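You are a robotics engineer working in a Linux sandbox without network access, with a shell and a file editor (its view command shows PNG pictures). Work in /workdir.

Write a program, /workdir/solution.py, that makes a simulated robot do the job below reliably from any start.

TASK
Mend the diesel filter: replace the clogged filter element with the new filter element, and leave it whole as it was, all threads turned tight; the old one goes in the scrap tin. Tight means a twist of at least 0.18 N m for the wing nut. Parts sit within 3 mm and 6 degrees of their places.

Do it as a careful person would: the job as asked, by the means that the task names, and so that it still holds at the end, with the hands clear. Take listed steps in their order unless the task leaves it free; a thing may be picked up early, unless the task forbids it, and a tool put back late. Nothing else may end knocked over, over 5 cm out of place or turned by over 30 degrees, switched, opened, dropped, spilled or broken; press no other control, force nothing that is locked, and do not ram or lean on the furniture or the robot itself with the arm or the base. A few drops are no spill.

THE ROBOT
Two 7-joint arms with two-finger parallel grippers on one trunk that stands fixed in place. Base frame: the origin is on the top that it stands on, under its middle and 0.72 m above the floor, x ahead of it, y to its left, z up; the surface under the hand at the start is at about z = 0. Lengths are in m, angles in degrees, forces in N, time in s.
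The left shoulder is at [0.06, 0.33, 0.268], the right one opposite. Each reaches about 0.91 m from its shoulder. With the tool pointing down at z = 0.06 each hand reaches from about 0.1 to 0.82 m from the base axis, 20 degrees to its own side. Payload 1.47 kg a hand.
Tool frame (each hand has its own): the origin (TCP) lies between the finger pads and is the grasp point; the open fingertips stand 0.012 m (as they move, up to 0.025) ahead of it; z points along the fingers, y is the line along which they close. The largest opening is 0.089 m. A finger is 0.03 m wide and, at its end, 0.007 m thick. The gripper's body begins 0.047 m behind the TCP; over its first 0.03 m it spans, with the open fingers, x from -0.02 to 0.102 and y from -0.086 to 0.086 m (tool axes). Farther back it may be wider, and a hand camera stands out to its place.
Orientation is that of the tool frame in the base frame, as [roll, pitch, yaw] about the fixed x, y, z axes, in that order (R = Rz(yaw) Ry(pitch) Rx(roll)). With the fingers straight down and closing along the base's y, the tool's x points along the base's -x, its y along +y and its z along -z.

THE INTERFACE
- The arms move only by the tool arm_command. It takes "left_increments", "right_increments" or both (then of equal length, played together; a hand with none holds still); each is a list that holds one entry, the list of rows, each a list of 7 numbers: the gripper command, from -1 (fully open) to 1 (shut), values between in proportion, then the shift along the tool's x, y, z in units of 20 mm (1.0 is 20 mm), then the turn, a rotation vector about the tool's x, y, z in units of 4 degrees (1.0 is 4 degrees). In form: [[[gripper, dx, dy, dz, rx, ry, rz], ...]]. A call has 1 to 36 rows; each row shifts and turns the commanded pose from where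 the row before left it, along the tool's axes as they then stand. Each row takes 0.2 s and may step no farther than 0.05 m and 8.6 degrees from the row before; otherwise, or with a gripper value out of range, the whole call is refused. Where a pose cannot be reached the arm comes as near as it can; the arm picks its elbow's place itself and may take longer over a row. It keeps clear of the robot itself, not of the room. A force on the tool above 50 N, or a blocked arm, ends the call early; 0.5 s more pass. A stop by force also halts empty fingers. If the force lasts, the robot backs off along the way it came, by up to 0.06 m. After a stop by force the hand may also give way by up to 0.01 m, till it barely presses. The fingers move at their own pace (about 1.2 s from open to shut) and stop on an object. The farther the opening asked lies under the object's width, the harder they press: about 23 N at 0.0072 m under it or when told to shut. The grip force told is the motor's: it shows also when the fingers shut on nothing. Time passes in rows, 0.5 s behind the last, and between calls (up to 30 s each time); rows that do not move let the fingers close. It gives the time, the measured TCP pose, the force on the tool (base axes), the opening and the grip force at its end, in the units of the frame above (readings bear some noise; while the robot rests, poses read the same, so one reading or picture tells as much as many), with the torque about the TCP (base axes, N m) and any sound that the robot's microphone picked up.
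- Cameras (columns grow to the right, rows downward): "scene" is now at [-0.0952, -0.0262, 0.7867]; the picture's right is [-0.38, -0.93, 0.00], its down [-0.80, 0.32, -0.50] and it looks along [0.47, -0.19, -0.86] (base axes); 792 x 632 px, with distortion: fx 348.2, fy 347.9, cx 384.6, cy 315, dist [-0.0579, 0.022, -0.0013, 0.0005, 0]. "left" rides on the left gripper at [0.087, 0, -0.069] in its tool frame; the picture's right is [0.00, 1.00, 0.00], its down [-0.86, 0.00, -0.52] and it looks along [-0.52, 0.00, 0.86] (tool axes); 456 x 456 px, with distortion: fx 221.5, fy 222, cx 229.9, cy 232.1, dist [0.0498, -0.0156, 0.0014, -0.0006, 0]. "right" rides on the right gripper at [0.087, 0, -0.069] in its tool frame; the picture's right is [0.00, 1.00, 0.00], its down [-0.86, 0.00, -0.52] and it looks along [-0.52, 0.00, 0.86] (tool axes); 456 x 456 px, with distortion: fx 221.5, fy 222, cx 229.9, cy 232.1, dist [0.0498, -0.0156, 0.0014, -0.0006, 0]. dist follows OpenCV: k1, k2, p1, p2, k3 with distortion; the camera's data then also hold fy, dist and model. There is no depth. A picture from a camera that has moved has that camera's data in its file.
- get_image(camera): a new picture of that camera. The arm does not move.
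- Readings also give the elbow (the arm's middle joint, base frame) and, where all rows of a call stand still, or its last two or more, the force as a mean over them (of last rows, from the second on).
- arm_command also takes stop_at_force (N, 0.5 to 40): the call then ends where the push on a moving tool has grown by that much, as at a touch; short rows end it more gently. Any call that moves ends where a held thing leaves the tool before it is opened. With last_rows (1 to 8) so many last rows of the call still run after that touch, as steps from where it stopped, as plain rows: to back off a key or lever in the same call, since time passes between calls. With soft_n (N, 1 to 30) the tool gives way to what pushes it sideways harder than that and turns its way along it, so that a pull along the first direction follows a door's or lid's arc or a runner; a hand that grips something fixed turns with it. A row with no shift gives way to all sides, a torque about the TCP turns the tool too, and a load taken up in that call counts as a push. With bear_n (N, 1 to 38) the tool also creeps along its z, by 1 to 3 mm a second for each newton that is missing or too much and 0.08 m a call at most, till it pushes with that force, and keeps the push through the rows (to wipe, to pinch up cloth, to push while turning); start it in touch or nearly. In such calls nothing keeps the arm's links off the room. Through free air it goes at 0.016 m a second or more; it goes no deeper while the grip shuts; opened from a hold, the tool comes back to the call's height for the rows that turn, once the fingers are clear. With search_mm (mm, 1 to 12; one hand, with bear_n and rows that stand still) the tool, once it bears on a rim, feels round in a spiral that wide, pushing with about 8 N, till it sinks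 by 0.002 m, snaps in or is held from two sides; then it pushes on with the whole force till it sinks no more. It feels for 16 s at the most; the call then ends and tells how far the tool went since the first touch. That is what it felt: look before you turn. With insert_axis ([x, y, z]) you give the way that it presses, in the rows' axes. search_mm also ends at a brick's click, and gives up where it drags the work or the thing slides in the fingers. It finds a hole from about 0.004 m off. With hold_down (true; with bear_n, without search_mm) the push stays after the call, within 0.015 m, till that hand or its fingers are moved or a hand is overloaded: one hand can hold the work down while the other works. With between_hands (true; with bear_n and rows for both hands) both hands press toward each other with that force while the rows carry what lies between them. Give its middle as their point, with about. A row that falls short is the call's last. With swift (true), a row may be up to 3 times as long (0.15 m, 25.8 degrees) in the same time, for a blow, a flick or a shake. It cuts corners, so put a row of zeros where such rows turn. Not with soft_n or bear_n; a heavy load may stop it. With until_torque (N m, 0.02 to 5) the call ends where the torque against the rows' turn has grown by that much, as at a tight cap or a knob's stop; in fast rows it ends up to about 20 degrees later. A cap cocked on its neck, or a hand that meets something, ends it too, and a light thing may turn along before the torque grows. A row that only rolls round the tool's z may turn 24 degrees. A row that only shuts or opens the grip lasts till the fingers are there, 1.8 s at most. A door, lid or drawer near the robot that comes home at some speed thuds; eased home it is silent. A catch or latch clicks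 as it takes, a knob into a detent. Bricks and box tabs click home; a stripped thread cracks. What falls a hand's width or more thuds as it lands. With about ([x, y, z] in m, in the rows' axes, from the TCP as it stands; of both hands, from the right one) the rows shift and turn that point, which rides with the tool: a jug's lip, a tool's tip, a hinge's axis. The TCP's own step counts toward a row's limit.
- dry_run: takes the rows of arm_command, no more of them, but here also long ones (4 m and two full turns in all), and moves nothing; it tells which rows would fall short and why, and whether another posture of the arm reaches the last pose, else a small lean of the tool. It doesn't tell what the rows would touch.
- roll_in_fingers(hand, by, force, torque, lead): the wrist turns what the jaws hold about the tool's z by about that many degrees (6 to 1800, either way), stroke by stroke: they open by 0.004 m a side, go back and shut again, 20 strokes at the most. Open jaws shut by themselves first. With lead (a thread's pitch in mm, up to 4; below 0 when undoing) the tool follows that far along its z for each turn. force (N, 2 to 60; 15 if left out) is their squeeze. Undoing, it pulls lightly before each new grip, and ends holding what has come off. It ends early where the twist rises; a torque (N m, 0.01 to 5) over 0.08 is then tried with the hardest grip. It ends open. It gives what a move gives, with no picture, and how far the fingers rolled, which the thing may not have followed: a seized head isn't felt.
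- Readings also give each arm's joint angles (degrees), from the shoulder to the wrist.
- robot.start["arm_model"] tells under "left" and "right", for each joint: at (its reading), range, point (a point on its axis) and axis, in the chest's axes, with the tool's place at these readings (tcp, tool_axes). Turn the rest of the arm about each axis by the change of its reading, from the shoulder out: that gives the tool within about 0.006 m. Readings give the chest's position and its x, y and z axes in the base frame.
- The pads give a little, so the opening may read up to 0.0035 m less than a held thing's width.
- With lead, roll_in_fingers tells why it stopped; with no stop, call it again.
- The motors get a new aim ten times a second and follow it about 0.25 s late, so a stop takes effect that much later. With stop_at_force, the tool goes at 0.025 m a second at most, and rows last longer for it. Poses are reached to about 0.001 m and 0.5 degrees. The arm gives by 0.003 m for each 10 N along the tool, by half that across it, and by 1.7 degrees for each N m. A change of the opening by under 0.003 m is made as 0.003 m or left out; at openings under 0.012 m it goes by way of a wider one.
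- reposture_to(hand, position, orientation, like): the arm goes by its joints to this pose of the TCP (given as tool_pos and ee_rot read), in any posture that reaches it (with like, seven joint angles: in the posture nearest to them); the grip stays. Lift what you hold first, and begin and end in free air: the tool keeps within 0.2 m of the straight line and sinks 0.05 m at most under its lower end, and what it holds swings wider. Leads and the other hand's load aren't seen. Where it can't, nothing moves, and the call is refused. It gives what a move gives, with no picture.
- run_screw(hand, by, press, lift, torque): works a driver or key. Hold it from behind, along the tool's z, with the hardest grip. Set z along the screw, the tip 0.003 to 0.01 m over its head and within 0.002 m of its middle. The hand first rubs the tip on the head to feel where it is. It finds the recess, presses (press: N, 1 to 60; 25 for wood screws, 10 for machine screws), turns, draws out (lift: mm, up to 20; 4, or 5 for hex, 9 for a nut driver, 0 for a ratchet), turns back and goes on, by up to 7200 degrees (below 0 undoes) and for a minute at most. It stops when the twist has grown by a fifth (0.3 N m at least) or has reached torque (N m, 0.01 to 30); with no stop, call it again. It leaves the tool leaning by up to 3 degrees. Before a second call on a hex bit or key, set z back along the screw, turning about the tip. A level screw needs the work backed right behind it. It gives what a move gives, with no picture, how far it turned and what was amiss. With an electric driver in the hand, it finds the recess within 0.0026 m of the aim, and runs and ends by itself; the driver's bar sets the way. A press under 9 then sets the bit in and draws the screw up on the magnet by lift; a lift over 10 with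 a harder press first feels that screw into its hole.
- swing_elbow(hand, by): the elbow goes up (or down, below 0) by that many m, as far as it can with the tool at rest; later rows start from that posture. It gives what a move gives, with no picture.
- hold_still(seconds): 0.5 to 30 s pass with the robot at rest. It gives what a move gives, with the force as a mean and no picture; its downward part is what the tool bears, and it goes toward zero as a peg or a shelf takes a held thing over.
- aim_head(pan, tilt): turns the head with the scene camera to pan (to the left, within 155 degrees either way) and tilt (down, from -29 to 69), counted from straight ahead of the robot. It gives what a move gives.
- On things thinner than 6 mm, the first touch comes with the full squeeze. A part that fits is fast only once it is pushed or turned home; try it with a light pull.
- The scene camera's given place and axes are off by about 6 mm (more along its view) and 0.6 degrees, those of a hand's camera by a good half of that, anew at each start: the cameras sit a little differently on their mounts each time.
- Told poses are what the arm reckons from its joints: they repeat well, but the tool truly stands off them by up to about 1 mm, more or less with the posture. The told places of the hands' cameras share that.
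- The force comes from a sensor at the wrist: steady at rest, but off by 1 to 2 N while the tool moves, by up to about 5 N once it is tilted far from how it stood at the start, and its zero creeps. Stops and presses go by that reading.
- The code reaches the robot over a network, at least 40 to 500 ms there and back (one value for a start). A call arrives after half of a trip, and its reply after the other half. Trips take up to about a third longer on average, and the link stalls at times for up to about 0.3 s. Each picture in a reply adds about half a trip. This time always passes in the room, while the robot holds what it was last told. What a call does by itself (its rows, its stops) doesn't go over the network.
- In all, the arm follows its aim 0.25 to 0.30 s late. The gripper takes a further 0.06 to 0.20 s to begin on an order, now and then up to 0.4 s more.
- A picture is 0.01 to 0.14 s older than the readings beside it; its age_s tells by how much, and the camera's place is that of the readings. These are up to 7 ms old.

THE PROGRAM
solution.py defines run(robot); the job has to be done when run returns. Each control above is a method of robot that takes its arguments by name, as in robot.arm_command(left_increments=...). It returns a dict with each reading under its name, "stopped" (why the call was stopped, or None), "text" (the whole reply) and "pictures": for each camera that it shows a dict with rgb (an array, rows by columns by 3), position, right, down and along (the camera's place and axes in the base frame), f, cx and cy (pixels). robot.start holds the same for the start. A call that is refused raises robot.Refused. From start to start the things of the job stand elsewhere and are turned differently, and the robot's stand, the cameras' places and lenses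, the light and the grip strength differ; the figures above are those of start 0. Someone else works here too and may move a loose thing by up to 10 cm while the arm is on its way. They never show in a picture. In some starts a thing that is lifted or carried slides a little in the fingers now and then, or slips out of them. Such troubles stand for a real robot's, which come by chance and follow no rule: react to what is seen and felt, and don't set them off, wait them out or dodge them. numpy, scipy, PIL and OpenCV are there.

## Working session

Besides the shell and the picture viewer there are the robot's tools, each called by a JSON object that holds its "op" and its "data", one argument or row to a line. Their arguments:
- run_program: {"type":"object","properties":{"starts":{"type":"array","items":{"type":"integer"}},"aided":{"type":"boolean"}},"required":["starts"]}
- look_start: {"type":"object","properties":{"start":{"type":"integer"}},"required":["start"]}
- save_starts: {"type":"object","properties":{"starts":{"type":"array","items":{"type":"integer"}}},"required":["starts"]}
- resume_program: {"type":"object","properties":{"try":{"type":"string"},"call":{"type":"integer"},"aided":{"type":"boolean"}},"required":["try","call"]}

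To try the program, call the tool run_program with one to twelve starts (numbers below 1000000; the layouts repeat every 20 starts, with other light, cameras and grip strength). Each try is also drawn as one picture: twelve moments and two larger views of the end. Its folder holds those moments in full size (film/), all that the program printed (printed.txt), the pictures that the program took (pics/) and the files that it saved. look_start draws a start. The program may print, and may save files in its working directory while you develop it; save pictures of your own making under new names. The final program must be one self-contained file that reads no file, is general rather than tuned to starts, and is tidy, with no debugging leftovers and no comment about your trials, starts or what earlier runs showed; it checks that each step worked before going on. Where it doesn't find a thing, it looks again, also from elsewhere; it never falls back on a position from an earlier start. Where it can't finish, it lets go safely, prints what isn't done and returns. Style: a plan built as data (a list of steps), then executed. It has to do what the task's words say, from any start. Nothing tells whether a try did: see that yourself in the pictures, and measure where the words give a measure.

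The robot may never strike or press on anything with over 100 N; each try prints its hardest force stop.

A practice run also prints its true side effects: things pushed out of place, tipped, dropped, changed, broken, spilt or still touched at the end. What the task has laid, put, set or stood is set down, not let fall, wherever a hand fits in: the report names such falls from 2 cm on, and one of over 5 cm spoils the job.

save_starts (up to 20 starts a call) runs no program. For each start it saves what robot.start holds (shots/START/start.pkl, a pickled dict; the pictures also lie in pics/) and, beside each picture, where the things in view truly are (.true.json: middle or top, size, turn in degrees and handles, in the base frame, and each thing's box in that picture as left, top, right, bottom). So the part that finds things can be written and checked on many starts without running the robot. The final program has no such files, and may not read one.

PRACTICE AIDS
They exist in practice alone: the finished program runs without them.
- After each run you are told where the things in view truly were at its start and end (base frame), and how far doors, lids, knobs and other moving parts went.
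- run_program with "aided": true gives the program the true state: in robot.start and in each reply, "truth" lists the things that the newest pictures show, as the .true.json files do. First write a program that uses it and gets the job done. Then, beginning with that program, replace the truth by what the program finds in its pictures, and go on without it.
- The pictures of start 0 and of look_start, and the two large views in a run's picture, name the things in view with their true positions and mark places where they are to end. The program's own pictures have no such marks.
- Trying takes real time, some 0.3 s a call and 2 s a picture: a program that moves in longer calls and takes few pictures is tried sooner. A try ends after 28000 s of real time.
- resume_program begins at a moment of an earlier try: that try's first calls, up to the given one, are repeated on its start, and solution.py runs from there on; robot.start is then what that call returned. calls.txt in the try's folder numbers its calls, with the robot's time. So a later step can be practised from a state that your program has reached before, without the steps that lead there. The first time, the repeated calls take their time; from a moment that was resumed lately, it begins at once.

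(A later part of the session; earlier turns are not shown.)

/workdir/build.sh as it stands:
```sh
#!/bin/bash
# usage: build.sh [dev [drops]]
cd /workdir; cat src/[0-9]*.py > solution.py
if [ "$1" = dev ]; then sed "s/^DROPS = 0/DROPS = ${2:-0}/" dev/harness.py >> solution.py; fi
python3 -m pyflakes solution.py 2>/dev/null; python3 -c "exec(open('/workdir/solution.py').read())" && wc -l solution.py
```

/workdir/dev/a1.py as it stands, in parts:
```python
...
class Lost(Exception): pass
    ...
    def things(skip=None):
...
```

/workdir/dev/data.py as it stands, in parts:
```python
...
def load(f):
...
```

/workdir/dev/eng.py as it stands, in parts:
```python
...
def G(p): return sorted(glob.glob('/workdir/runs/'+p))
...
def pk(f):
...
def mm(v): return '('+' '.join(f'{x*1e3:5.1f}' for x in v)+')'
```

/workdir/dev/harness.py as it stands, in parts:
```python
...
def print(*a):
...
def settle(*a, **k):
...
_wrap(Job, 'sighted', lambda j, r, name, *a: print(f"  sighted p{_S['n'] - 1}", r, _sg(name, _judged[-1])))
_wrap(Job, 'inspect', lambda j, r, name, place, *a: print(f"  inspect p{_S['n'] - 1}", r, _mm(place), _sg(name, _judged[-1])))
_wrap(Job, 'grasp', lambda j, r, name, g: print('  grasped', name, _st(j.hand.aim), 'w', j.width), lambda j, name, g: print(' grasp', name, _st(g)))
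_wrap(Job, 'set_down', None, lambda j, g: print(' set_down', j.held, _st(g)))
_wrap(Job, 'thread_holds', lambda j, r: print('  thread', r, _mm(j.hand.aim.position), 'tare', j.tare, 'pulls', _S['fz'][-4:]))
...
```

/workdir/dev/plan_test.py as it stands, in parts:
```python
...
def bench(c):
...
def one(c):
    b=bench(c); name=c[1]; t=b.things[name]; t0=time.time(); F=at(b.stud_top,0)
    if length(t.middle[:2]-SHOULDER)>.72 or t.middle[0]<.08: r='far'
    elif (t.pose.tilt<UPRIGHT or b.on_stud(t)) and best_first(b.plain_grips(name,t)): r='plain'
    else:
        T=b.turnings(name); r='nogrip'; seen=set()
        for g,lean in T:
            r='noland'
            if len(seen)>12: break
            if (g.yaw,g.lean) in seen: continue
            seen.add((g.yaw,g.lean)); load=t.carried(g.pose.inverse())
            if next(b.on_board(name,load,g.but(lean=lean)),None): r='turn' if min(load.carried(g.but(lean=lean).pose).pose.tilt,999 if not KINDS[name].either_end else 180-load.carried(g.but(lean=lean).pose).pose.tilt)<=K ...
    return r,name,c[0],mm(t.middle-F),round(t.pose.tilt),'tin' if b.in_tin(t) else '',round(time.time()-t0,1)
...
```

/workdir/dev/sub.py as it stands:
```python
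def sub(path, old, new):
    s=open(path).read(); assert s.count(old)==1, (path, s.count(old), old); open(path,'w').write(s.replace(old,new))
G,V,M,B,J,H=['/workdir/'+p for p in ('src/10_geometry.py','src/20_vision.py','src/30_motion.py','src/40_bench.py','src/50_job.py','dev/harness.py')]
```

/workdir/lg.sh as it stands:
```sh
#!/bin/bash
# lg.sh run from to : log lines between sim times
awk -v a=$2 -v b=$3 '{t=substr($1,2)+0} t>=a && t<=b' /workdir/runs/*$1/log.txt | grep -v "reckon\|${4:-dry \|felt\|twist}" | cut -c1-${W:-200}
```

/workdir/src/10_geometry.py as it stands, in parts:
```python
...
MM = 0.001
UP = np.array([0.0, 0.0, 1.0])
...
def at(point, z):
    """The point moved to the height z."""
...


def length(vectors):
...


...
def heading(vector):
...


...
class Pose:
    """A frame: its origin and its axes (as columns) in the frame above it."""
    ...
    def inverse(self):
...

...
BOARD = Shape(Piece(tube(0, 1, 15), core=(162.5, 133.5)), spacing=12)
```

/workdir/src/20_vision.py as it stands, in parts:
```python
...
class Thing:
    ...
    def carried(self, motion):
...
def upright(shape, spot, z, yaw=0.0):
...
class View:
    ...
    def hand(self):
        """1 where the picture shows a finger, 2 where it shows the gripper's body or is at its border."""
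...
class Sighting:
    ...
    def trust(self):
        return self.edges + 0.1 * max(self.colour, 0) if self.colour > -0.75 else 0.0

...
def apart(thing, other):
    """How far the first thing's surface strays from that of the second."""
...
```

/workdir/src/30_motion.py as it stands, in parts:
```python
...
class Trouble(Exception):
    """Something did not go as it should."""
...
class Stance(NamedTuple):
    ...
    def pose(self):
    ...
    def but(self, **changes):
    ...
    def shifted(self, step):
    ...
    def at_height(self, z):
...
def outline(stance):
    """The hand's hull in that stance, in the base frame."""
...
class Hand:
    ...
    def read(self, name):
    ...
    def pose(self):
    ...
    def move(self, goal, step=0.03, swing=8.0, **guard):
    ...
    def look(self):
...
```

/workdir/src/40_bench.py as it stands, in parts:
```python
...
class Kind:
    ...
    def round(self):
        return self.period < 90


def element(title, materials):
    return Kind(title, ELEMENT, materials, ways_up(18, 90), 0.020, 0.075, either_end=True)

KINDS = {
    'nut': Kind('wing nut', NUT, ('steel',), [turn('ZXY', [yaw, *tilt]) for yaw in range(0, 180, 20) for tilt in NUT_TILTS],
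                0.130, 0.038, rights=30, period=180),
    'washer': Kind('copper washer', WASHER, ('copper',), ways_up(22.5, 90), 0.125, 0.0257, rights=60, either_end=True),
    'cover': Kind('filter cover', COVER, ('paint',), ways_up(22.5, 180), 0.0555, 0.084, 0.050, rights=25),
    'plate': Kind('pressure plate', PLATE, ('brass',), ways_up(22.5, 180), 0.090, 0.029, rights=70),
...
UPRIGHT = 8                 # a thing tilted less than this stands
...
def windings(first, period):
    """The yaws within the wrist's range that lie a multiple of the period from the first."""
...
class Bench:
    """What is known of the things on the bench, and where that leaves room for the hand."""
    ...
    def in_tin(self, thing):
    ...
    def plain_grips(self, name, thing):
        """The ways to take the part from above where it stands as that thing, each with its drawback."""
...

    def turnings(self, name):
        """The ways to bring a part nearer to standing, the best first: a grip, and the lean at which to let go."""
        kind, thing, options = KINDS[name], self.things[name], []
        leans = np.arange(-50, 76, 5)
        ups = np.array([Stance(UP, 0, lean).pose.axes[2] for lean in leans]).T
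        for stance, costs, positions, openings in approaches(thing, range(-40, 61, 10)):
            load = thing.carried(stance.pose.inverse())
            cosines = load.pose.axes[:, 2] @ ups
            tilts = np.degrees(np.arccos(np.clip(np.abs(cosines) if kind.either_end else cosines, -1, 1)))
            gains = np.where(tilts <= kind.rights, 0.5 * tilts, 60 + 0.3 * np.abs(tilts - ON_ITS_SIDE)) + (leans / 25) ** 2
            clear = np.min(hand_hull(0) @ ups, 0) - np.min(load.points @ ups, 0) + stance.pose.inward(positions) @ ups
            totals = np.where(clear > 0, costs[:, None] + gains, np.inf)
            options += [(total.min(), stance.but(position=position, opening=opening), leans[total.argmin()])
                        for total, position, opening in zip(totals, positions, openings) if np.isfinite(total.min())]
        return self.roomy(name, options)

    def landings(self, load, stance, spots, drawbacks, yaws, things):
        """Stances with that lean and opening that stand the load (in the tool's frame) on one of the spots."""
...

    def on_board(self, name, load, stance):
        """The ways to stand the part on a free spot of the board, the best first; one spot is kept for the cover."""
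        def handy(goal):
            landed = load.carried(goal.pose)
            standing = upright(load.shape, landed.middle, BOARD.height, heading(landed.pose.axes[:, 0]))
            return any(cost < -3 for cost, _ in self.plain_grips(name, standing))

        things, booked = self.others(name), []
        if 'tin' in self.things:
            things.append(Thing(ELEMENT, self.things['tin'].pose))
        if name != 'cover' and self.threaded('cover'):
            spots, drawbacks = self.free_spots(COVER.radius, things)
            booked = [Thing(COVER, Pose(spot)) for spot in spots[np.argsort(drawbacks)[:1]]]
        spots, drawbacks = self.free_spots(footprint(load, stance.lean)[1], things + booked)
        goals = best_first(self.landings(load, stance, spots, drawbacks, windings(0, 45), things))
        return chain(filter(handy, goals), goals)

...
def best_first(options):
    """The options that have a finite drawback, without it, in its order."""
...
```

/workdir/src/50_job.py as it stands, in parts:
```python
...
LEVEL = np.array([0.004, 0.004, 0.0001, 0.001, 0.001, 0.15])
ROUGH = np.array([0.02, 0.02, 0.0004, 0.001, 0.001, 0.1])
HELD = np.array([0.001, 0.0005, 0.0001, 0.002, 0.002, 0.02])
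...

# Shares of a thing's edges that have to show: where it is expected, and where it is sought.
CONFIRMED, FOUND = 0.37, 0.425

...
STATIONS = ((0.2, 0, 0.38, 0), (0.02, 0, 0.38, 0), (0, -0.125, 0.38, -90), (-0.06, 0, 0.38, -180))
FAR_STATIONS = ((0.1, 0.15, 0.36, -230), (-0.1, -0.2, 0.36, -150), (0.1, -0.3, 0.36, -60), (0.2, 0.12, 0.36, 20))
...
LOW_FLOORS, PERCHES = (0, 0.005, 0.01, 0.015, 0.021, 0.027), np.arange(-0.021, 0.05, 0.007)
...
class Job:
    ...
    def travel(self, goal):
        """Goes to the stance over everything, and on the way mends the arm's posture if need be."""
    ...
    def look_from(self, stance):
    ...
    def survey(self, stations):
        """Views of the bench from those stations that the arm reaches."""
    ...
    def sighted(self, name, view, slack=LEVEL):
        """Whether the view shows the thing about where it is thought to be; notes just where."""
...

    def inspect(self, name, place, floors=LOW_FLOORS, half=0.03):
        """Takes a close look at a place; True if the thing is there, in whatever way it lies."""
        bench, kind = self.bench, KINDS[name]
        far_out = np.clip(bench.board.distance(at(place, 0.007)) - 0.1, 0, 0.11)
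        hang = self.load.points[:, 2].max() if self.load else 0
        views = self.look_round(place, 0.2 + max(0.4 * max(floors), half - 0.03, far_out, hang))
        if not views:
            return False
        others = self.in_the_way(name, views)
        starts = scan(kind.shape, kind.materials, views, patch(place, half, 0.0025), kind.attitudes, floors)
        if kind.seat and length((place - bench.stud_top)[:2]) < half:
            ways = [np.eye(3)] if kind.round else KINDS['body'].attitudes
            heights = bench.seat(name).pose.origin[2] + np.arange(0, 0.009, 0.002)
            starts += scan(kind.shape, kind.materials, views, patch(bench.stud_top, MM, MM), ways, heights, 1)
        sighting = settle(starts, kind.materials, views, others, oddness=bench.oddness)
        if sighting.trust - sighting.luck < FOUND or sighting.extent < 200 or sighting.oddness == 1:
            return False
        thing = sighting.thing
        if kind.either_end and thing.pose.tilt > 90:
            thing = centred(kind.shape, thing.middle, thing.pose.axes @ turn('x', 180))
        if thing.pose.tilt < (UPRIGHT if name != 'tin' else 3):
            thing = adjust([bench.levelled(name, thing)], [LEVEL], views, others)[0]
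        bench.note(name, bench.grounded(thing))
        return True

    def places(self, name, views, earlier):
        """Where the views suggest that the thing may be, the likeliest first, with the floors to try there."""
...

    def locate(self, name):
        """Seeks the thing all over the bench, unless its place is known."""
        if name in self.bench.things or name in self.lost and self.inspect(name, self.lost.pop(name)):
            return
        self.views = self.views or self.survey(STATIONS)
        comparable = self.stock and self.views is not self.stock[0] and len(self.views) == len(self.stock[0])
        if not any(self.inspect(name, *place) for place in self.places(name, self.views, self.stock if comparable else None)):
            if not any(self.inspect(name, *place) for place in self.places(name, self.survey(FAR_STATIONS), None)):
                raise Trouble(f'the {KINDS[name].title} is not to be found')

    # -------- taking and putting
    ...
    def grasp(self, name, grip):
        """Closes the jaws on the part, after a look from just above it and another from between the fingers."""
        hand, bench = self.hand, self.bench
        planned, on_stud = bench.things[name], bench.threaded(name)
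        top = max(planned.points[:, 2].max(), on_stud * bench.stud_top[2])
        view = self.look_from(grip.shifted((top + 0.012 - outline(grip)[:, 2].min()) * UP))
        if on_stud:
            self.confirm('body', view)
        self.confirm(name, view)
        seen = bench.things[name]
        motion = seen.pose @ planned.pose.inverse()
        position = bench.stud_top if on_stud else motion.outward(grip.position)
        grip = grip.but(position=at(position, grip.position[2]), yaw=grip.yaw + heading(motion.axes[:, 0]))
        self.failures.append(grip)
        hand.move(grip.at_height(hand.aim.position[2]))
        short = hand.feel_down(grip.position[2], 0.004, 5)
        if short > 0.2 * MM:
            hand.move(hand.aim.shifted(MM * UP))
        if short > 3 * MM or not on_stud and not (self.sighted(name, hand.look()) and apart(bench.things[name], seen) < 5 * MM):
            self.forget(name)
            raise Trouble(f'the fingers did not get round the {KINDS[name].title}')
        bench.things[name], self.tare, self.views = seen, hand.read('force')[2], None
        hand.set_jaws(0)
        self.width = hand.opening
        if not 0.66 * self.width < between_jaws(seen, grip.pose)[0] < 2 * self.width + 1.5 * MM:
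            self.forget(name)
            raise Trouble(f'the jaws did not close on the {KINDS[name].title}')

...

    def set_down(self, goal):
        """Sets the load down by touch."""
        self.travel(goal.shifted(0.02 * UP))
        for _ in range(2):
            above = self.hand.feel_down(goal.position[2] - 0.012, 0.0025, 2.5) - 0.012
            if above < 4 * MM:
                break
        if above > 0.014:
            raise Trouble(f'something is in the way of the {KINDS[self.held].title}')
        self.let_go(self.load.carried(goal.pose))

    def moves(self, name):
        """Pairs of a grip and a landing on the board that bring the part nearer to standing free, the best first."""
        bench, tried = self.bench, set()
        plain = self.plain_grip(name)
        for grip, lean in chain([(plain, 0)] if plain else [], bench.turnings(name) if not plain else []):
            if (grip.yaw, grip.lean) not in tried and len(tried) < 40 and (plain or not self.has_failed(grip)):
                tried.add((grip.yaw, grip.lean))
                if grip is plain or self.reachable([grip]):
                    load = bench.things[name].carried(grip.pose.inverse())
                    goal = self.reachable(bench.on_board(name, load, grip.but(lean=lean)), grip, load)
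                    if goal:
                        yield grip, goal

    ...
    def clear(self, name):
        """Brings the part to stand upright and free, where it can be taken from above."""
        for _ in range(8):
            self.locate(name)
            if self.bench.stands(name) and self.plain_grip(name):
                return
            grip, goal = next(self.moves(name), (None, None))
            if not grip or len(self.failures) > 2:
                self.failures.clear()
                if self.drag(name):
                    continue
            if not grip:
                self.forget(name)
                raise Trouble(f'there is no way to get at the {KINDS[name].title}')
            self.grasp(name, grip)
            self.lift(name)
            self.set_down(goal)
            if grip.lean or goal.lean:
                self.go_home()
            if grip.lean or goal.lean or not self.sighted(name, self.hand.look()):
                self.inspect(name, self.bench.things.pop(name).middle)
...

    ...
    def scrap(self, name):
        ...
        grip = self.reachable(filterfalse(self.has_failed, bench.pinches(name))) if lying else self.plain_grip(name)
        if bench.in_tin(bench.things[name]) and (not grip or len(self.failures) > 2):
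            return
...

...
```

```bash
cd /workdir && cp -r src src_bak_028 && cat > /tmp/p1.py <<'E'
exec(open('/workdir/dev/sub.py').read())
# A
sub(J,"""# Shares of a thing's edges that have to show: where it is expected, and where it is sought.
CONFIRMED, FOUND = 0.37, 0.425""","""# Shares of a thing's edges that have to show: where it is expected, where it is sought, and if it shows nowhere else.
CONFIRMED, FOUND, LIKELY = 0.37, 0.425, 0.31""")
sub(J,"def inspect(self, name, place, floors=LOW_FLOORS, half=0.03):","def inspect(self, name, place, floors=LOW_FLOORS, half=0.03, enough=FOUND):")
sub(J,"sighting.luck < FOUND or","sighting.luck < enough or")
sub(J,'''        if name in self.bench.things or name in self.lost and self.inspect(name, self.lost.pop(name)):
            return
        self.views = self.views or self.survey(STATIONS)
        comparable = self.stock and self.views is not self.stock[0] and len(self.views) == len(self.stock[0])
        if not any(self.inspect(name, *place) for place in self.places(name, self.views, self.stock if comparable else None)):
            if not any(self.inspect(name, *place) for place in self.places(name, self.survey(FAR_STATIONS), None)):
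                raise Trouble(f'the {KINDS[name].title} is not to be found')
''','''        if name in self.bench.things:
            return
        tried = []
        for place in self.search(name):
            if self.inspect(name, *place):
                return
            tried.append(place)
        if not any(self.inspect(name, *place, enough=LIKELY) for place in tried):
            raise Trouble(f'the {KINDS[name].title} is not to be found')
''')
sub(J,'''    def locate(self, name):
''','''    def search(self, name):
        """The places to try for a thing: where it was last, what a survey suggests, and what a wider one does."""
        if name in self.lost:
            yield [self.lost.pop(name)]
        self.views = self.views or self.survey(STATIONS)
        comparable = self.stock and self.views is not self.stock[0] and len(self.views) == len(self.stock[0])
        yield from self.places(name, self.views, self.stock if comparable else None)
        yield from self.places(name, self.survey(FAR_STATIONS), None)

    def locate(self, name):
''')
# B
sub(V,"return self.edges + 0.1 * max(self.colour, 0) if self.colour > -0.75 else 0.0","return self.edges + 0.1 * max(self.colour, 0) - 0.6 * max(-0.55 - self.colour, 0)")
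sub(J,'''        view = self.look_from(grip.shifted((top + 0.012 - outline(grip)[:, 2].min()) * UP))
''','''        self.failures.append(grip)
        view = self.look_from(grip.shifted((top + 0.012 - outline(grip)[:, 2].min()) * UP))
''')
sub(J,'''        self.failures.append(grip)
        hand.move(grip.at_height(hand.aim.position[2]))
''','''        hand.move(grip.at_height(hand.aim.position[2]))
''')
# C
sub(J,'''    def set_down(self, goal):
        """Sets the load down by touch."""
        self.travel(goal.shifted(0.02 * UP))
''','''    def set_down(self, goal, leeway=0.014):
        """Sets the load down by touch; it may have slid down in the fingers by the leeway."""
        self.travel(goal.shifted((leeway + 0.012) * UP))
''')
sub(J,"if above > 0.014:","if above > leeway:")
sub(J,'''            self.set_down(goal)
            self.inspect(name, self.bench.things.pop(name).middle)

    def leave_off''','''            self.set_down(goal, leeway=0.035)
            self.inspect(name, self.bench.things.pop(name).middle)

    def leave_off''')
# D
sub(J,"if bench.in_tin(bench.things[name]) and (not grip or len(self.failures) > 2):","if bench.in_tin(bench.things[name]) and (len(self.failures) > 2 or not (grip or any(self.moves(name)))):")
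# E
sub(B,'''        return self.period < 90
''','''        return self.period < 90

    def rocks_up(self, thing):
        return min(thing.pose.tilt, 180 - thing.pose.tilt if self.either_end else 180) <= self.rights
''')
sub(B,'''    def turnings(self, name):
        """The ways to bring a part nearer to standing, the best first: a grip, and the lean at which to let go."""
        kind, thing, options = KINDS[name], self.things[name], []
''','''    def turnings(self, name, thing):
        """The ways to bring a part that lies so nearer to standing, the best first: a grip, and the lean to let go at."""
        kind, options = KINDS[name], []
''')
sub(B,'''    def on_board(self, name, load, stance):
        """The ways to stand the part on a free spot of the board, the best first; one spot is kept for the cover."""
        def handy(goal):
            landed = load.carried(goal.pose)
            standing = upright(load.shape, landed.middle, BOARD.height, heading(landed.pose.axes[:, 0]))
            return any(cost < -3 for cost, _ in self.plain_grips(name, standing))

''','''    def handy(self, name, landed):
        """Whether a part that is let go so can be taken again: from above, or, if it lies, so as to stand it up."""
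        kind = KINDS[name]
        if kind.rocks_up(landed):
            standing = upright(kind.shape, landed.middle, BOARD.height, heading(landed.pose.axes[:, 0]))
            return any(cost < -3 for cost, _ in self.plain_grips(name, standing))
        return any(kind.rocks_up(landed.carried(grip.but(lean=lean).pose @ grip.pose.inverse()))
                   for grip, lean in islice(self.turnings(name, landed), 1))

    def on_board(self, name, load, stance):
        """The ways to stand the part on a free spot of the board, the best first; one spot is kept for the cover."""
''')
sub(B,"return chain(filter(handy, goals), goals)","return chain((goal for goal in goals if self.handy(name, load.carried(goal.pose))), goals)")
sub(J,"bench.turnings(name) if not plain else []","bench.turnings(name, bench.things[name]) if not plain else []")
E
python3 /tmp/p1.py && ./build.sh dev && grep -n "self.sighted(name, hand.look())" src/50_job.py; grep -h "sighted" runs/02[0-9]*/log.txt | awk '{for(i=1;i<=NF;i++) if($i ~ /^c=/) {c=substr($i,3)+0; if(c<-0.55) print}}' | cut -c1-150 | head -40
```

```text
1911 solution.py
300:        if short > 3 * MM or not on_stud and not (self.sighted(name, hand.look()) and apart(bench.things[name], seen) < 5 * MM):
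[942]   sighted p111 False washer e=0.29 c=-0.65 x=256 at (363.5 -231.5 21.5) tilt 90 | true d=(132.5 -240.5 3.5) tilt 0
[668]   sighted p58 True tin e=0.33 c=-0.90 x=418 at (346.0 6.2 32.7) tilt 0 | true d=(56.0 40.2 -0.3) tilt 0
[451]   sighted p40 True new e=0.85 c=-0.61 x=396 at (349.8 192.1 69.1) tilt 1 | true d=(-0.2 0.1 -0.9) tilt 180
[574]   sighted p56 True nut e=0.75 c=-0.57 x=433 at (348.9 191.7 164.1) tilt 0 | true d=(-1.1 0.7 1.1) tilt 0
[633]   sighted p60 False tin e=0.15 c=-0.86 x=644 at (226.9 -2.3 32.4) tilt 0 | true d=(53.9 45.7 -0.6) tilt 0
[448]   sighted p39 False plate e=0.58 c=-0.79 x=386 at (247.5 2.5 22.5) tilt 177 | true d=(2.5 1.5 0.5) tilt 180
[485]   sighted p43 False plate e=0.65 c=-0.78 x=385 at (246.4 2.2 22.3) tilt 178 | true d=(1.4 1.2 0.3) tilt 180
[520]   sighted p47 False plate e=0.64 c=-0.80 x=385 at (246.8 2.3 22.4) tilt 177 | true d=(1.8 1.3 0.4) tilt 180
[554]   sighted p51 False plate e=0.67 c=-0.76 x=386 at (246.9 2.2 22.3) tilt 177 | true d=(1.9 1.2 0.3) tilt 180
[587]   sighted p55 True plate e=0.56 c=-0.56 x=384 at (247.9 2.2 22.0) tilt 177 | true d=(2.9 1.2 0.0) tilt 180
[624]   sighted p60 True plate e=0.61 c=-0.65 x=387 at (246.8 2.3 22.3) tilt 177 | true d=(1.8 1.3 0.3) tilt 180
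[978]   sighted p99 False tin e=0.17 c=-0.89 x=1081 at (348.4 -58.6 32.7) tilt 0 | true d=(48.4 43.4 -0.3) tilt 0
[552]   sighted p41 True new e=0.78 c=-0.60 x=400 at (298.9 91.9 69.3) tilt 1 | true d=(-1.1 -0.1 -0.7) tilt 180
[558]   sighted p44 False tin e=0.30 c=-0.60 x=519 at (335.6 5.1 32.6) tilt 0 | true d=(45.6 39.1 -0.4) tilt 0
```

```bash
cd /workdir && cat > dev/t_b.py <<'E'
exec(open('/workdir/dev/eng.py').read())
import re
from multiprocessing import Pool
jobs=[]
for lg in G('02[4-8]*/log.txt'):
    prev=''
    for l in open(lg):
        m=re.search(r'sighted p(\d+) (\w+) (\w+) e=([\d.]+)',l)
        if m and 'felt' in prev and m[3]!='body' and 'TOUCH' not in prev2: jobs.append((lg[:-8],int(m[1]),m[3],m[2]))
        prev2=prev; prev=l
def one(j):
    run,n,name,was=j; v=pk(glob.glob(f'{run}/{n:03d}_*.pk')[0])
    if name not in v.things: return ''
    t=v.things[name]; others=[x for k,x in v.things.items() if k!=name]; out=[]
    for slack in (LEVEL,np.array([0.001,0.001,0.0001,0.001,0.001,0.02])):
        if KINDS[name].round and t.pose.tilt<UPRIGHT: slack=slack*[1,1,1,1,1,.001]
        s=settle([t],KINDS[name].materials,[v],others,slack,1); out.append((s.trust,apart(s.thing,t)))
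    ok=[a>CONFIRMED and b<.005 for a,b in out]
    return f"{ok} {name} "+' '.join(f'{a:.2f} {b*1e3:.1f}' for a,b in out)+f" {run[-12:]}/{n}"
print(len(jobs))
with Pool(2) as p: R=[r for r in p.map(one,jobs,4) if r]
print('\n'.join(r for r in R if 'False' in r))
x=np.array([[float(a) for a in r.split()[3:7]] for r in R]); print(np.percentile(x,[0,1,5,50,95,99,100],axis=0).round(2))
E
time python3 dev/t_b.py
```

```text
92
[False, False] plate 0.54 9.6 0.37 1.3 028_start194/56
[False, True] plate 0.63 7.5 0.43 2.0 028_start194/61
[[0.48 0.3  0.37 0.3 ]
 [0.51 0.3  0.42 0.3 ]
 [0.53 0.3  0.51 0.3 ]
 [0.68 0.5  0.67 0.5 ]
 [0.81 1.8  0.81 1.25]
 [0.87 7.69 0.87 1.82]
 [0.88 9.6  0.87 2.  ]]
real	0m34.521s
user	1m1.425s
sys	0m0.348s
```

```bash
cd /workdir && cat > /tmp/p2.py <<'E'
exec(open('/workdir/dev/sub.py').read())
sub(J,'''        if short > 3 * MM or not on_stud and not (self.sighted(name, hand.look()) and apart(bench.things[name], seen) < 5 * MM):
''','''        there = short < 3 * MM and (on_stud or self.sighted(name, hand.look(), STILL))
        if not there or apart(bench.things[name], seen) > 5 * MM:
''')
sub(J,'''ROUGH = np''','''STILL = np.array([0.001, 0.001, 0.0001, 0.001, 0.001, 0.02])
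ROUGH = np''')
E
python3 /tmp/p2.py && ./build.sh dev && cat > dev/t_e.py <<'E'
exec(open('/workdir/dev/eng.py').read())
for n in (28,31):
    v=pk(G(f'028_start188/{n:03d}_*.pk')[0]); b=Bench(); b.things=v.things; b.board=Thing(BOARD,Pose(*v.d['board']))
    t=b.things['nut']; print(n, mm(t.middle)); t0=time.time()
    g,l=next(b.turnings('nut',t)); load=t.carried(g.pose.inverse()); print(time.time()-t0)
    for goal in islice(b.on_board('nut',load,g.but(lean=l)),3):
        landed=load.carried(goal.pose); g2,l2=next(b.turnings('nut',landed))
        print('  ',mm(goal.position),goal.yaw,'then',round(g2.yaw),g2.lean,l2,round(time.time()-t0,1))
E
python3 dev/t_e.py; grep -n "apart(" src/*.py
```

```text
1913 solution.py
28 (440.8 102.9  23.6)
1.8516075611114502
   (456.0 116.6  43.9) -135.0 then -255 60 -35 6.8
   (242.3 116.6  43.9) -45.0 then -135 60 -25 12.7
   (240.4  87.8  43.9) 0.0 then -90 60 -25 16.4
31 (447.5 114.8  23.6)
2.0159060955047607
   (456.0 116.6  43.9) -135.0 then -255 60 -35 6.9
   (242.3 116.6  43.9) -45.0 then -135 60 -25 12.2
   (240.4  87.8  43.9) 0.0 then -90 60 -25 16.1
src/20_vision.py:328:        if len(chosen) < keep and all(apart(thing, other) > 0.3 * shape.reach for other in chosen):
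src/20_vision.py:352:def apart(thing, other):
src/50_job.py:302:        if not there or apart(bench.things[name], seen) > 5 * MM:
src/50_job.py:535:        sighting = slid if slid.edges > firm.edges + (0.02 if apart(slid.thing, firm.thing) > 3 * MM else 0.12) else firm
src/50_job.py:548:        if apart(bench.things[name], expected) > 3 * MM:
```

```bash
cd /workdir && cat > /tmp/p3.py <<'E'
exec(open('/workdir/dev/sub.py').read())
sub(B,'''        goals = best_first(self.landings(load, stance, spots, drawbacks, windings(0, 45), things))
''','''        if name in self.things and not KINDS[name].rocks_up(load.carried(stance.pose)):
            drawbacks += 20 * (length((spots - self.things[name].middle)[:, :2]) < 0.1)
        goals = best_first(self.landings(load, stance, spots, drawbacks, windings(0, 45), things))
''')
sub(B,'''        """The ways to stand the part on a free spot of the board, the best first; one spot is kept for the cover."""
''','''        """The ways to stand the part on a free spot of the board, the best first.

        One spot is kept for the cover, and a part that will go on lying is taken well away from where it lies.
        """
''')
E
python3 /tmp/p3.py && ./build.sh dev && python3 dev/t_e.py; sed -i 's/T=b.turnings(name);/T=b.turnings(name,t);/' dev/plan_test.py; python3 -m pyflakes src/*.py 2>&1 | head -3; which pyflakes flake8 ruff; awk 'length>120' src/*.py | wc -l;  awk 'length>130' src/*.py | wc -l
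```

```text
1918 solution.py
28 (440.8 102.9  23.6)
1.9453620910644531
   (242.3 116.6  43.9) -45.0 then -135 60 -25 6.8
   (240.4  87.8  43.9) 0.0 then -90 60 -25 10.4
   (252.5 147.3  43.9) 0.0 then -120 60 -35 14.1
31 (447.5 114.8  23.6)
1.8041620254516602
   (242.3 116.6  43.9) -45.0 then -135 60 -25 6.4
   (240.4  87.8  43.9) 0.0 then -90 60 -25 10.1
   (252.5 147.3  43.9) 0.0 then -120 60 -35 13.9
python3.13: No module named pyflakes
34
11which: no pyflakes in (/usr/local/sbin:/usr/local/bin:/usr/sbin:/usr/bin:/sbin:/bin)
which: no flake8 in (/usr/local/sbin:/usr/local/bin:/usr/sbin:/usr/bin:/sbin:/bin)
which: no ruff in (/usr/local/sbin:/usr/local/bin:/usr/sbin:/usr/bin:/sbin:/bin)
```

```bash
cd /workdir && ./build.sh dev 1
```

```text
1918 solution.py
```

{"op": "run_program", "data": {
  "starts": [181,188,194,195,200,203],
  "aided": true
}}

```text
start 181: the program ran to its end; ended at 849 s after 496 calls; force stops 0; side effects: none; picture: runs/029_start181/film.png
truly, at the start (base frame, m): new filter element middle [0.514, -0.031, 0.025], turned -86.0 degrees; filter cover middle [0.3, 0.141, 0.106], turned -90.0 degrees; copper washer middle [0.3, 0.141, 0.143], turned -90.0 degrees; wing nut middle [0.3, 0.141, 0.157], turned -90.0 degrees; scrap tin middle [0.143, -0.044, 0.028], turned 94.0 degrees; rubber seal middle [0.379, -0.159, 0.033], turned -90.0 degrees; rubber seal middle [0.321, -0.159, 0.033], turned -90.0 degrees; filter board middle [0.3, 0.066, 0.008], turned -90.0 degrees; filter body middle [0.3, 0.141, 0.084], turned -90.0 degrees; thick short bolt middle [0.452, 0.369, 0.011], turned 67.0 degrees; dust ring middle [0.379, -0.239, 0.033], turned -90.0 degrees; rubber seal middle [0.263, -0.159, 0.033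], turned -90.0 degrees; pebble middle [0.604, -0.166, 0.004], turned -71.0 degrees; small nut middle [0.476, 0.387, 0.007], turned -30.0 degrees; small nut middle [0.492, 0.376, 0.007], turned -50.0 degrees; thin short bolt middle [0.478, 0.405, 0.009], turned 105.0 degrees
truly, at the end (base frame, m): new filter element middle [0.301, 0.142, 0.07], turned 45.0 degrees; filter cover middle [0.3, 0.141, 0.106], turned -96.0 degrees; copper washer middle [0.3, 0.141, 0.142], turned -90.0 degrees; wing nut middle [0.3, 0.141, 0.157], turned -106.0 degrees; clogged filter element middle [0.176, -0.044, 0.054], turned -90.0 degrees; scrap tin middle [0.175, -0.045, 0.033], turned 95.0 degrees; filter body middle [0.3, 0.141, 0.084], turned -90.0 degrees; filter board middle [0.3, 0.066, 0.008], turned -90.0 degrees; rubber seal middle [0.321, -0.159, 0.033], turned -90.0 degrees; rubber seal middle [0.263, -0.159, 0.033], turned -90.0 degrees; rubber seal middle [0.379, -0.159, 0.033], turned -90.0 degrees; rubber seal middle [0.205, -0.159, 0.033], turned -90.0 degrees; dust ring middle [0.321, -0.239, 0.033], turned -90.0 degrees; dust ring middle [0.263, -0.239, 0.033], turned -90.0 degrees; dust ring middle [0.379, -0.239, 0.033], turned -90.0 degrees
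truly, parts that move: ball stud turns from 0 (shut) to 22 (open) degrees: -0 at the start, -0 to -0 on the way, -0 at the end
406:DROP plate 15 17 | 414:pressure plate has slipped out of hand | 520:new filter element is not where it was | 824:The wing nut is turned tight with 0.30 N m. | 848:The filter is mended. t=848

start 188: the program ran to its end; ended at 396 s after 255 calls; force stops 0; side effects: none; picture: runs/029_start188/film.png
truly, at the start (base frame, m): new filter element middle [0.439, -0.023, 0.05], turned 93.0 degrees; filter cover middle [0.35, 0.091, 0.106], turned -90.0 degrees; copper washer middle [0.35, 0.091, 0.143], turned -90.0 degrees; wing nut middle [0.35, 0.091, 0.157], turned -90.0 degrees; scrap tin middle [0.29, -0.084, 0.033], turned -90.0 degrees; filter body middle [0.35, 0.091, 0.084], turned -90.0 degrees; rubber seal middle [0.371, -0.209, 0.033], turned -90.0 degrees; rubber seal middle [0.429, -0.209, 0.033], turned -90.0 degrees; rubber seal middle [0.313, -0.209, 0.033], turned -90.0 degrees; filter board middle [0.35, 0.016, 0.008], turned -90.0 degrees; rubber seal middle [0.255, -0.209, 0.033], turned -90.0 degrees; thick short bolt middle [0.502, 0.319, 0.011], turned 67.0 degrees; dust ring middle [0.371, -0.289, 0.033], turned -90.0 degrees; dust ring middle [0.429, -0.289, 0.033], turned -90.0 degrees; dust ring middle [0.313, -0.289, 0.033], turned -90.0 degrees; small nut middle [0.526, 0.337, 0.007], turned -30.0 degrees
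truly, at the end (base frame, m): new filter element middle [0.439, -0.023, 0.05], turned 93.0 degrees; filter cover middle [0.35, 0.091, 0.106], turned -90.0 degrees; copper washer middle [0.35, 0.091, 0.143], turned -90.0 degrees; wing nut middle [0.422, 0.105, 0.027], turned 30.0 degrees; scrap tin middle [0.29, -0.084, 0.033], turned -90.0 degrees; filter body middle [0.35, 0.091, 0.084], turned -90.0 degrees; filter board middle [0.35, 0.016, 0.008], turned -90.0 degrees; thick short bolt middle [0.502, 0.319, 0.011], turned 67.0 degrees; small nut middle [0.526, 0.337, 0.007], turned -30.0 degrees; small nut middle [0.542, 0.326, 0.007], turned -50.0 degrees; thin short bolt middle [0.528, 0.355, 0.009], turned 105.0 degrees; flat washer middle [0.553, 0.343, 0.005], turned -90.0 degrees; big nut middle [0.519, 0.371, 0.009], turned -70.0 degrees; big nut middle [0.545, 0.377, 0.009], turned -90.0 degrees; ball stud middle [0.594, 0.362, 0.016], turned to -0.0 degrees (shut 0.0, open 22.0); ball joint middle [0.63, 0.347, 0.014], turned 122.0 degrees
truly, parts that move: ball stud turns from 0 (shut) to 22 (open) degrees: -0 at the start, -0 to -0 on the way, -0 at the end
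207:part has slipped out of hand | CRASH ^^^^^^^^^^^^^^^^^^^
  File "solution.py", line 1868, in g
    if after: after(self, r, *a, **k)
              ~~~~~^^^^^^^^^^^^^^^^^^
TypeError: <lambda>() got an unexpected keyword argument 'enough'
 t=396

start 194: the program ran to its end; ended at 943 s after 513 calls; force stops 0; side effects: none; picture: runs/029_start194/film.png
truly, at the start (base frame, m): new filter element middle [0.549, -0.015, 0.025], turned 95.0 degrees; filter cover middle [0.35, 0.091, 0.106], turned -90.0 degrees; copper washer middle [0.35, 0.091, 0.143], turned -90.0 degrees; wing nut middle [0.35, 0.091, 0.157], turned -90.0 degrees; scrap tin middle [0.298, -0.092, 0.033], turned -79.0 degrees; filter body middle [0.35, 0.091, 0.084], turned -90.0 degrees; rubber seal middle [0.371, -0.209, 0.033], turned -90.0 degrees; rubber seal middle [0.429, -0.209, 0.033], turned -90.0 degrees; rubber seal middle [0.313, -0.209, 0.033], turned -90.0 degrees; filter board middle [0.35, 0.016, 0.008], turned -90.0 degrees; rubber seal middle [0.255, -0.209, 0.033], turned -90.0 degrees; thick short bolt middle [0.502, 0.319, 0.011], turned 67.0 degrees; dust ring middle [0.371, -0.289, 0.033], turned -90.0 degrees; dust ring middle [0.429, -0.289, 0.033], turned -90.0 degrees; dust ring middle [0.313, -0.289, 0.033], turned -90.0 degrees; small nut middle [0.526, 0.337, 0.007], turned -30.0 degrees
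truly, at the end (base frame, m): new filter element middle [0.349, 0.091, 0.07], turned 135.0 degrees; filter cover middle [0.351, 0.091, 0.106], turned -75.0 degrees; copper washer middle [0.35, 0.091, 0.142], turned -108.0 degrees; wing nut middle [0.35, 0.091, 0.157], turned -105.0 degrees; clogged filter element middle [0.298, -0.092, 0.054], turned -79.0 degrees; scrap tin middle [0.298, -0.092, 0.033], turned -79.0 degrees; filter body middle [0.35, 0.091, 0.084], turned -90.0 degrees; filter board middle [0.35, 0.016, 0.008], turned -90.0 degrees; rubber seal middle [0.371, -0.209, 0.033], turned -90.0 degrees; rubber seal middle [0.313, -0.209, 0.033], turned -90.0 degrees; rubber seal middle [0.429, -0.209, 0.033], turned -90.0 degrees; rubber seal middle [0.255, -0.209, 0.033], turned -90.0 degrees; dust ring middle [0.371, -0.289, 0.033], turned -90.0 degrees; dust ring middle [0.313, -0.289, 0.033], turned -90.0 degrees; dust ring middle [0.429, -0.289, 0.033], turned -90.0 degrees
truly, parts that move: ball stud turns from 0 (shut) to 22 (open) degrees: -0 at the start, -0 to -0 on the way, -0 at the end
345:DROP cover 0 7 | 351:filter cover has slipped out of hand | 758:part has slipped out of hand | 915:The wing nut is turned tight with 0.29 N m. | 942:The filter is mended. t=942

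start 195: the program ran to its end; ended at 1031 s after 600 calls; force stops 0; side effects: none; picture: runs/029_start195/film.png
truly, at the start (base frame, m): new filter element middle [0.388, -0.13, 0.05], turned 4.0 degrees; filter cover middle [0.3, 0.091, 0.106], turned -90.0 degrees; copper washer middle [0.3, 0.091, 0.143], turned -90.0 degrees; wing nut middle [0.3, 0.091, 0.157], turned -90.0 degrees; scrap tin middle [0.146, -0.094, 0.029], turned -104.0 degrees; thick short bolt middle [0.452, 0.319, 0.011], turned 67.0 degrees; rubber seal middle [0.379, -0.209, 0.033], turned -90.0 degrees; rubber seal middle [0.321, -0.209, 0.033], turned -90.0 degrees; small nut middle [0.476, 0.337, 0.007], turned -30.0 degrees; thin short bolt middle [0.478, 0.355, 0.009], turned 105.0 degrees; small nut middle [0.492, 0.326, 0.007], turned -50.0 degrees; big nut middle [0.469, 0.371, 0.009], turned -70.0 degrees; filter body middle [0.3, 0.091, 0.084], turned -90.0 degrees; rubber seal middle [0.263, -0.209, 0.033], turned -90.0 degrees; flat washer middle [0.503, 0.343, 0.005], turned -90.0 degrees; big nut middle [0.495, 0.377, 0.009], turned -90.0 degrees
truly, at the end (base frame, m): new filter element middle [0.299, 0.092, 0.07], turned -34.0 degrees; filter cover middle [0.3, 0.092, 0.106], turned -89.0 degrees; copper washer middle [0.299, 0.091, 0.142], turned -91.0 degrees; wing nut middle [0.3, 0.091, 0.157], turned 75.0 degrees; clogged filter element middle [0.119, -0.086, 0.046], turned -90.0 degrees; scrap tin middle [0.143, -0.093, 0.029], turned -103.0 degrees; filter body middle [0.3, 0.091, 0.084], turned -90.0 degrees; filter board middle [0.3, 0.016, 0.008], turned -90.0 degrees; rubber seal middle [0.321, -0.209, 0.033], turned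 -90.0 degrees; rubber seal middle [0.263, -0.209, 0.033], turned -90.0 degrees; rubber seal middle [0.379, -0.209, 0.033], turned -90.0 degrees; rubber seal middle [0.205, -0.209, 0.033], turned -90.0 degrees; dust ring middle [0.321, -0.289, 0.033], turned -90.0 degrees; dust ring middle [0.263, -0.289, 0.033], turned -90.0 degrees; dust ring middle [0.379, -0.289, 0.033], turned -90.0 degrees
truly, parts that move: ball stud turns from 0 (shut) to 22 (open) degrees: -0 at the start, -0 to -0 on the way, -0 at the end
105:FAULT tin | 105:scrap tin is not where it was | 292:part has slipped out of hand | 604:DROP new 8 10 | 611:new filter element has slipped out of hand | 1007:The wing nut is turned tight with 0.26 N m. | 1031:The filter is mended. t=1031

start 200: the program ran to its end; ended at 526 s after 312 calls; force stops 0; side effects: df clogged is still touched; picture: runs/029_start200/film.png
truly, at the start (base frame, m): new filter element middle [0.406, -0.204, 0.05], turned 57.0 degrees; filter cover middle [0.3, -0.009, 0.106], turned -90.0 degrees; copper washer middle [0.3, -0.009, 0.143], turned -90.0 degrees; wing nut middle [0.3, -0.009, 0.157], turned -90.0 degrees; scrap tin middle [0.24, -0.184, 0.033], turned -90.0 degrees; filter body middle [0.3, -0.009, 0.084], turned -90.0 degrees; thick short bolt middle [0.452, 0.219, 0.011], turned 67.0 degrees; small nut middle [0.476, 0.237, 0.007], turned -30.0 degrees; small nut middle [0.492, 0.226, 0.007], turned -50.0 degrees; thin short bolt middle [0.478, 0.255, 0.009], turned 105.0 degrees; rubber seal middle [0.321, -0.309, 0.033], turned -90.0 degrees; rubber seal middle [0.379, -0.309, 0.033], turned -90.0 degrees; big nut middle [0.469, 0.271, 0.009], turned -70.0 degrees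; flat washer middle [0.503, 0.243, 0.005], turned -90.0 degrees; rubber seal middle [0.263, -0.309, 0.033], turned -90.0 degrees; big nut middle [0.495, 0.277, 0.009], turned -90.0 degrees
truly, at the end (base frame, m): new filter element middle [0.406, -0.204, 0.05], turned 57.0 degrees; pressure plate middle [0.209, -0.048, 0.022], turned -90.0 degrees; filter cover middle [0.368, -0.132, 0.05], turned -90.0 degrees; copper washer middle [0.203, 0.019, 0.018], turned -94.0 degrees; wing nut middle [0.402, 0.011, 0.027], turned 45.0 degrees; clogged filter element middle [0.306, -0.161, 0.234], turned 50.0 degrees; scrap tin middle [0.24, -0.184, 0.033], turned -90.0 degrees; filter board middle [0.3, -0.084, 0.008], turned -90.0 degrees; rubber seal middle [0.321, -0.309, 0.033], turned -90.0 degrees; filter body middle [0.3, -0.01, 0.084], turned -90.0 degrees; rubber seal middle [0.263, -0.309, 0.033], turned -90.0 degrees; rubber seal middle [0.379, -0.309, 0.033], turned -90.0 degrees; rubber seal middle [0.205, -0.309, 0.033], turned -90.0 degrees; dust ring middle [0.321, -0.389, 0.033], turned -90.0 degrees; dust ring middle [0.263, -0.389, 0.033], turned -90.0 degrees; dust ring middle [0.379, -0.389, 0.033], turned -90.0 degrees
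truly, parts that move: ball stud turns from 0 (shut) to 22 (open) degrees: -0 at the start, -0 to -0 on the way, -0 at the end
234:DROP washer 2 4 | 239:copper washer has slipped out of hand | 280:part has slipped out of hand | 470:FAULT tin | 470:scrap tin is not where it was | CRASH ~^^^^^^^^^^^^^^^^^^^^
  File "solution.py", line 1866, in g
    if before: before(self, *a, **k)
               ~~~~~~^^^^^^^^^^^^^^^
TypeError: <lambda>() got an unexpected keyword argument 'leeway'
 t=521

start 203: the program ran to its end; ended at 617 s after 343 calls; force stops 0; side effects: df clogged is still touched; picture: runs/029_start203/film.png
truly, at the start (base frame, m): new filter element middle [0.564, -0.033, 0.026], turned -104.0 degrees; filter cover middle [0.35, 0.141, 0.106], turned -90.0 degrees; copper washer middle [0.35, 0.141, 0.143], turned -90.0 degrees; wing nut middle [0.35, 0.141, 0.157], turned -90.0 degrees; scrap tin middle [0.251, -0.037, 0.033], turned 30.0 degrees; filter body middle [0.35, 0.141, 0.084], turned -90.0 degrees; thick short bolt middle [0.502, 0.369, 0.011], turned 67.0 degrees; small nut middle [0.526, 0.387, 0.007], turned -30.0 degrees; thin short bolt middle [0.528, 0.405, 0.009], turned 105.0 degrees; rubber seal middle [0.313, -0.159, 0.033], turned -90.0 degrees; small nut middle [0.542, 0.376, 0.007], turned -50.0 degrees; rubber seal middle [0.371, -0.159, 0.033], turned -90.0 degrees; filter board middle [0.35, 0.066, 0.008], turned -90.0 degrees; big nut middle [0.519, 0.421, 0.009], turned -70.0 degrees; rubber seal middle [0.255, -0.159, 0.033], turned -90.0 degrees; flat washer middle [0.553, 0.393, 0.005], turned -90.0 degrees
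truly, at the end (base frame, m): new filter element middle [0.45, 0.068, 0.05], turned -180.0 degrees; pressure plate middle [0.246, 0.079, 0.022], turned -180.0 degrees; filter cover middle [0.381, -0.005, 0.05], turned -90.0 degrees; copper washer middle [0.253, 0.145, 0.018], turned -90.0 degrees; wing nut middle [0.452, 0.163, 0.027], turned 45.0 degrees; clogged filter element middle [0.32, -0.01, 0.232], turned 50.0 degrees; scrap tin middle [0.251, -0.037, 0.033], turned 30.0 degrees; filter board middle [0.35, 0.066, 0.008], turned -90.0 degrees; rubber seal middle [0.313, -0.159, 0.033], turned -90.0 degrees; filter body middle [0.35, 0.142, 0.084], turned -90.0 degrees; rubber seal middle [0.371, -0.159, 0.033], turned -90.0 degrees; rubber seal middle [0.255, -0.159, 0.033], turned -90.0 degrees; rubber seal middle [0.429, -0.159, 0.033], turned -90.0 degrees; dust ring middle [0.313, -0.239, 0.033], turned -90.0 degrees; dust ring middle [0.371, -0.239, 0.033], turned -90.0 degrees; dust ring middle [0.255, -0.239, 0.033], turned -90.0 degrees
truly, parts that move: ball stud turns from 0 (shut) to 22 (open) degrees: -0 at the start, -0 to -0 on the way, -0 at the end
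125:DROP new 2 12 | 131:new filter element has slipped out of hand | 556:FAULT tin | 556:scrap tin is not where it was | CRASH ~^^^^^^^^^^^^^^^^^^^^
  File "solution.py", line 1866, in g
    if before: before(self, *a, **k)
               ~~~~~~^^^^^^^^^^^^^^^
TypeError: <lambda>() got an unexpected keyword argument 'leeway'
 t=612
```

```bash
cd /workdir && python3 - <<'E'
exec(open('/workdir/dev/sub.py').read())
sub(H,"""lambda j, r, name, place, *a: print(f"  inspect""","""lambda j, r, name, place, *a, **k: print(f"  inspect""")
sub(H,"lambda j, g: print(' set_down'","lambda j, g, **k: print(' set_down'")
E
W=170 ./lg.sh 029_start188 195 400 | grep -v "^\[.*Traceback\|File\|\^"; echo; W=170 ./lg.sh 029_start195 85 135; echo; W=170 ./lg.sh 029_start181 405 560
```

```text
[204]   thread False (348.8 91.6 195.6) tare 0.0 pulls [-0.1, -0.8, -0.6, -0.7]
[205]  set_down nut (451.5 111.8 53.0) y-135 l0 w20
[207]   #117 stopped in row 6 (right hand): the held thing left the tool [0.3785, 0.0974, 0.2058] [0.3, -0.2, -0.1] w 0.0
[207] Trouble: the part has slipped out of the hand
[216]   regrouped; truth {'nut': ([0.422, 0.105, 0.027], 0)}
[226]   inspect p20 False (378.3 97.3 205.8) nut e=0.55 c=0.00 x=38 at (380.0 113.2 10.7) tilt 152 | true d=(-42.0 8.2 -16.3) tilt 0
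[254]   places nut ['(348.8 91.6)', '(418.0 108.0)', '(12.0 22.0)', '(610.0 340.0)', '(536.0 180.0)'] [0.422, 0.105, 0.027]
[262]   REPOSTURE [ -71.4  -29.6  112.7   74.6   27.2   92.7 -134.2] (318.8 161.6 350.0) y0 l0 w89
[265]    ->  [  58.8   16.4    4.3   76.2   -1.3   87.3 -116.9]
[270]   inspect p27 False (348.8 91.6 153.0) nut e=0.24 c=-0.30 x=1001 at (325.0 96.2 140.8) tilt 82 | true d=(-97.0 -8.8 113.8) tilt 0
[304]   inspect p30 False (418.0 108.0 18.6) nut e=0.21 c=0.15 x=616 at (390.6 140.6 39.7) tilt 69 | true d=(-31.4 35.6 12.7) tilt 0
[322]   inspect p33 False (12.0 22.0 18.6) nut e=0.31 c=-0.13 x=538 at (7.0 49.7 35.3) tilt 83 | true d=(-415.0 -55.3 8.3) tilt 0
[322]   inspect p33 False (610.0 340.0 18.6) nut e=0.31 c=-0.13 x=538 at (7.0 49.7 35.3) tilt 83 | true d=(-415.0 -55.3 8.3) tilt 0
[346]   inspect p36 False (536.0 180.0 18.6) nut e=0.29 c=-0.10 x=619 at (545.4 171.1 9.2) tilt 111 | true d=(123.4 66.1 -17.8) tilt 0
[368]   places nut ['(2.0 -4.0)'] [0.422, 0.105, 0.027]
[378]   inspect p42 False (2.0 -4.0 18.6) nut e=0.31 c=0.17 x=478 at (-2.1 -34.8 36.8) tilt 32 | true d=(-424.1 -139.8 9.8) tilt 0

[86]    ->  [ 40.8 -19.4   1.6 116.5   0.3  82.9  87.5]
[92]   inspect p16 True (380.0 -116.0 39.5) new e=0.77 c=0.43 x=1531 at (387.8 -129.8 50.6) tilt 0 | true d=(-0.2 0.2 0.6) tilt 0
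[92] STEP steady_tin call 63 cpu 29
[92]  grasp tin (188.9 -105.4 64.7) y-105 l0 w26
[105] FAULT tin
[105]   sighted p17 False tin e=0.08 c=-0.24 x=1158 at (191.9 -52.0 28.4) tilt 11 | true d=(45.9 42.0 -0.6) tilt 11
[105] Trouble: the scrap tin is not where it was
[112]   regrouped; truth {'tin': ([0.146, -0.094, 0.029], 11)}
[124]   inspect p20 False (196.2 -53.9 28.4) tin e=0.32 c=0.12 x=3048 at (154.2 -93.9 35.0) tilt 4 | true d=(8.2 0.1 6.0) tilt 11

[405]  set_down plate (392.2 54.8 44.0) y-135 l0 w36
[406] DROP plate 15 17
[410]   #239 heard: thud [0.3923, 0.0551, 0.1967] [-0.3, -0.1, 0.1] w 0.0499
[414] Trouble: the pressure plate has slipped out of the hand
[424]   regrouped; truth {'plate': ([0.391, 0.058, 0.022], 0)}
[437]   inspect p40 True (392.9 54.8 196.5) plate e=0.70 c=0.78 x=907 at (390.8 58.4 22.2) tilt 2 | true d=(-0.2 0.4 0.2) tilt 0
[437] STEP scrap_old call 260 cpu 66
[459]   inspect p43 True (175.5 -44.4 32.6) tin e=0.74 c=0.17 x=3027 at (175.4 -44.4 32.9) tilt 1 | true d=(0.4 0.6 -0.1) tilt 0
[459]  grasp old (300.4 141.5 110.0) y0 l0 w68
[468]   sighted p44 True body e=0.68 c=-0.08 x=1409 at (300.1 141.4 84.0) tilt 0 | true d=(0.1 0.4 -0.0) tilt 0
[468]   sighted p44 True old e=0.66 c=0.52 x=428 at (299.9 141.4 70.0) tilt 0 | true d=(-0.1 0.4 -0.0) tilt 0
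[477]   grasped old (300.1 141.4 110.0) y-0 l0 w0 w 0.0521
[487]   sighted p45 True tin e=0.67 c=0.18 x=876 at (175.4 -44.4 32.6) tilt 0 | true d=(0.4 0.6 -0.4) tilt 0
[487]  set_down old (175.6 -44.4 93.1) y5 l0 w64
[494]   #289 stopped in row 11 (right hand): TOUCH [0.176, -0.0442, 0.0969] [0.0, 0.1, 0.1] w 0.0516
[507]   inspect p48 True (175.4 -44.4 53.1) old e=0.72 c=0.66 x=1423 at (176.0 -44.0 54.8) tilt 0 | true d=(0.0 0.0 0.8) tilt 0
[507] STEP fit_new call 304 cpu 80
[507]  grasp new (393.3 -28.5 90.0) y0 l0 w68
[520]   sighted p49 False new e=0.12 c=-0.45 x=707 at (397.3 -28.2 50.1) tilt 0 | true d=(4.3 -30.2 0.1) tilt 180
[520] Trouble: the new filter element is not where it was
[529]   regrouped; truth {'new': ([0.393, 0.002, 0.05], 180)}
[542]   inspect p52 True (393.2 -28.5 50.0) new e=0.66 c=0.31 x=1415 at (392.4 1.7 51.1) tilt 2 | true d=(-0.6 -0.3 1.1) tilt 180
[542]  grasp new (393.1 1.9 90.1) y0 l0 w68
[560]   sighted p53 True new e=0.69 c=0.35 x=719 at (393.7 2.2 50.0) tilt 0 | true d=(0.7 0.2 0.0) tilt 180
```

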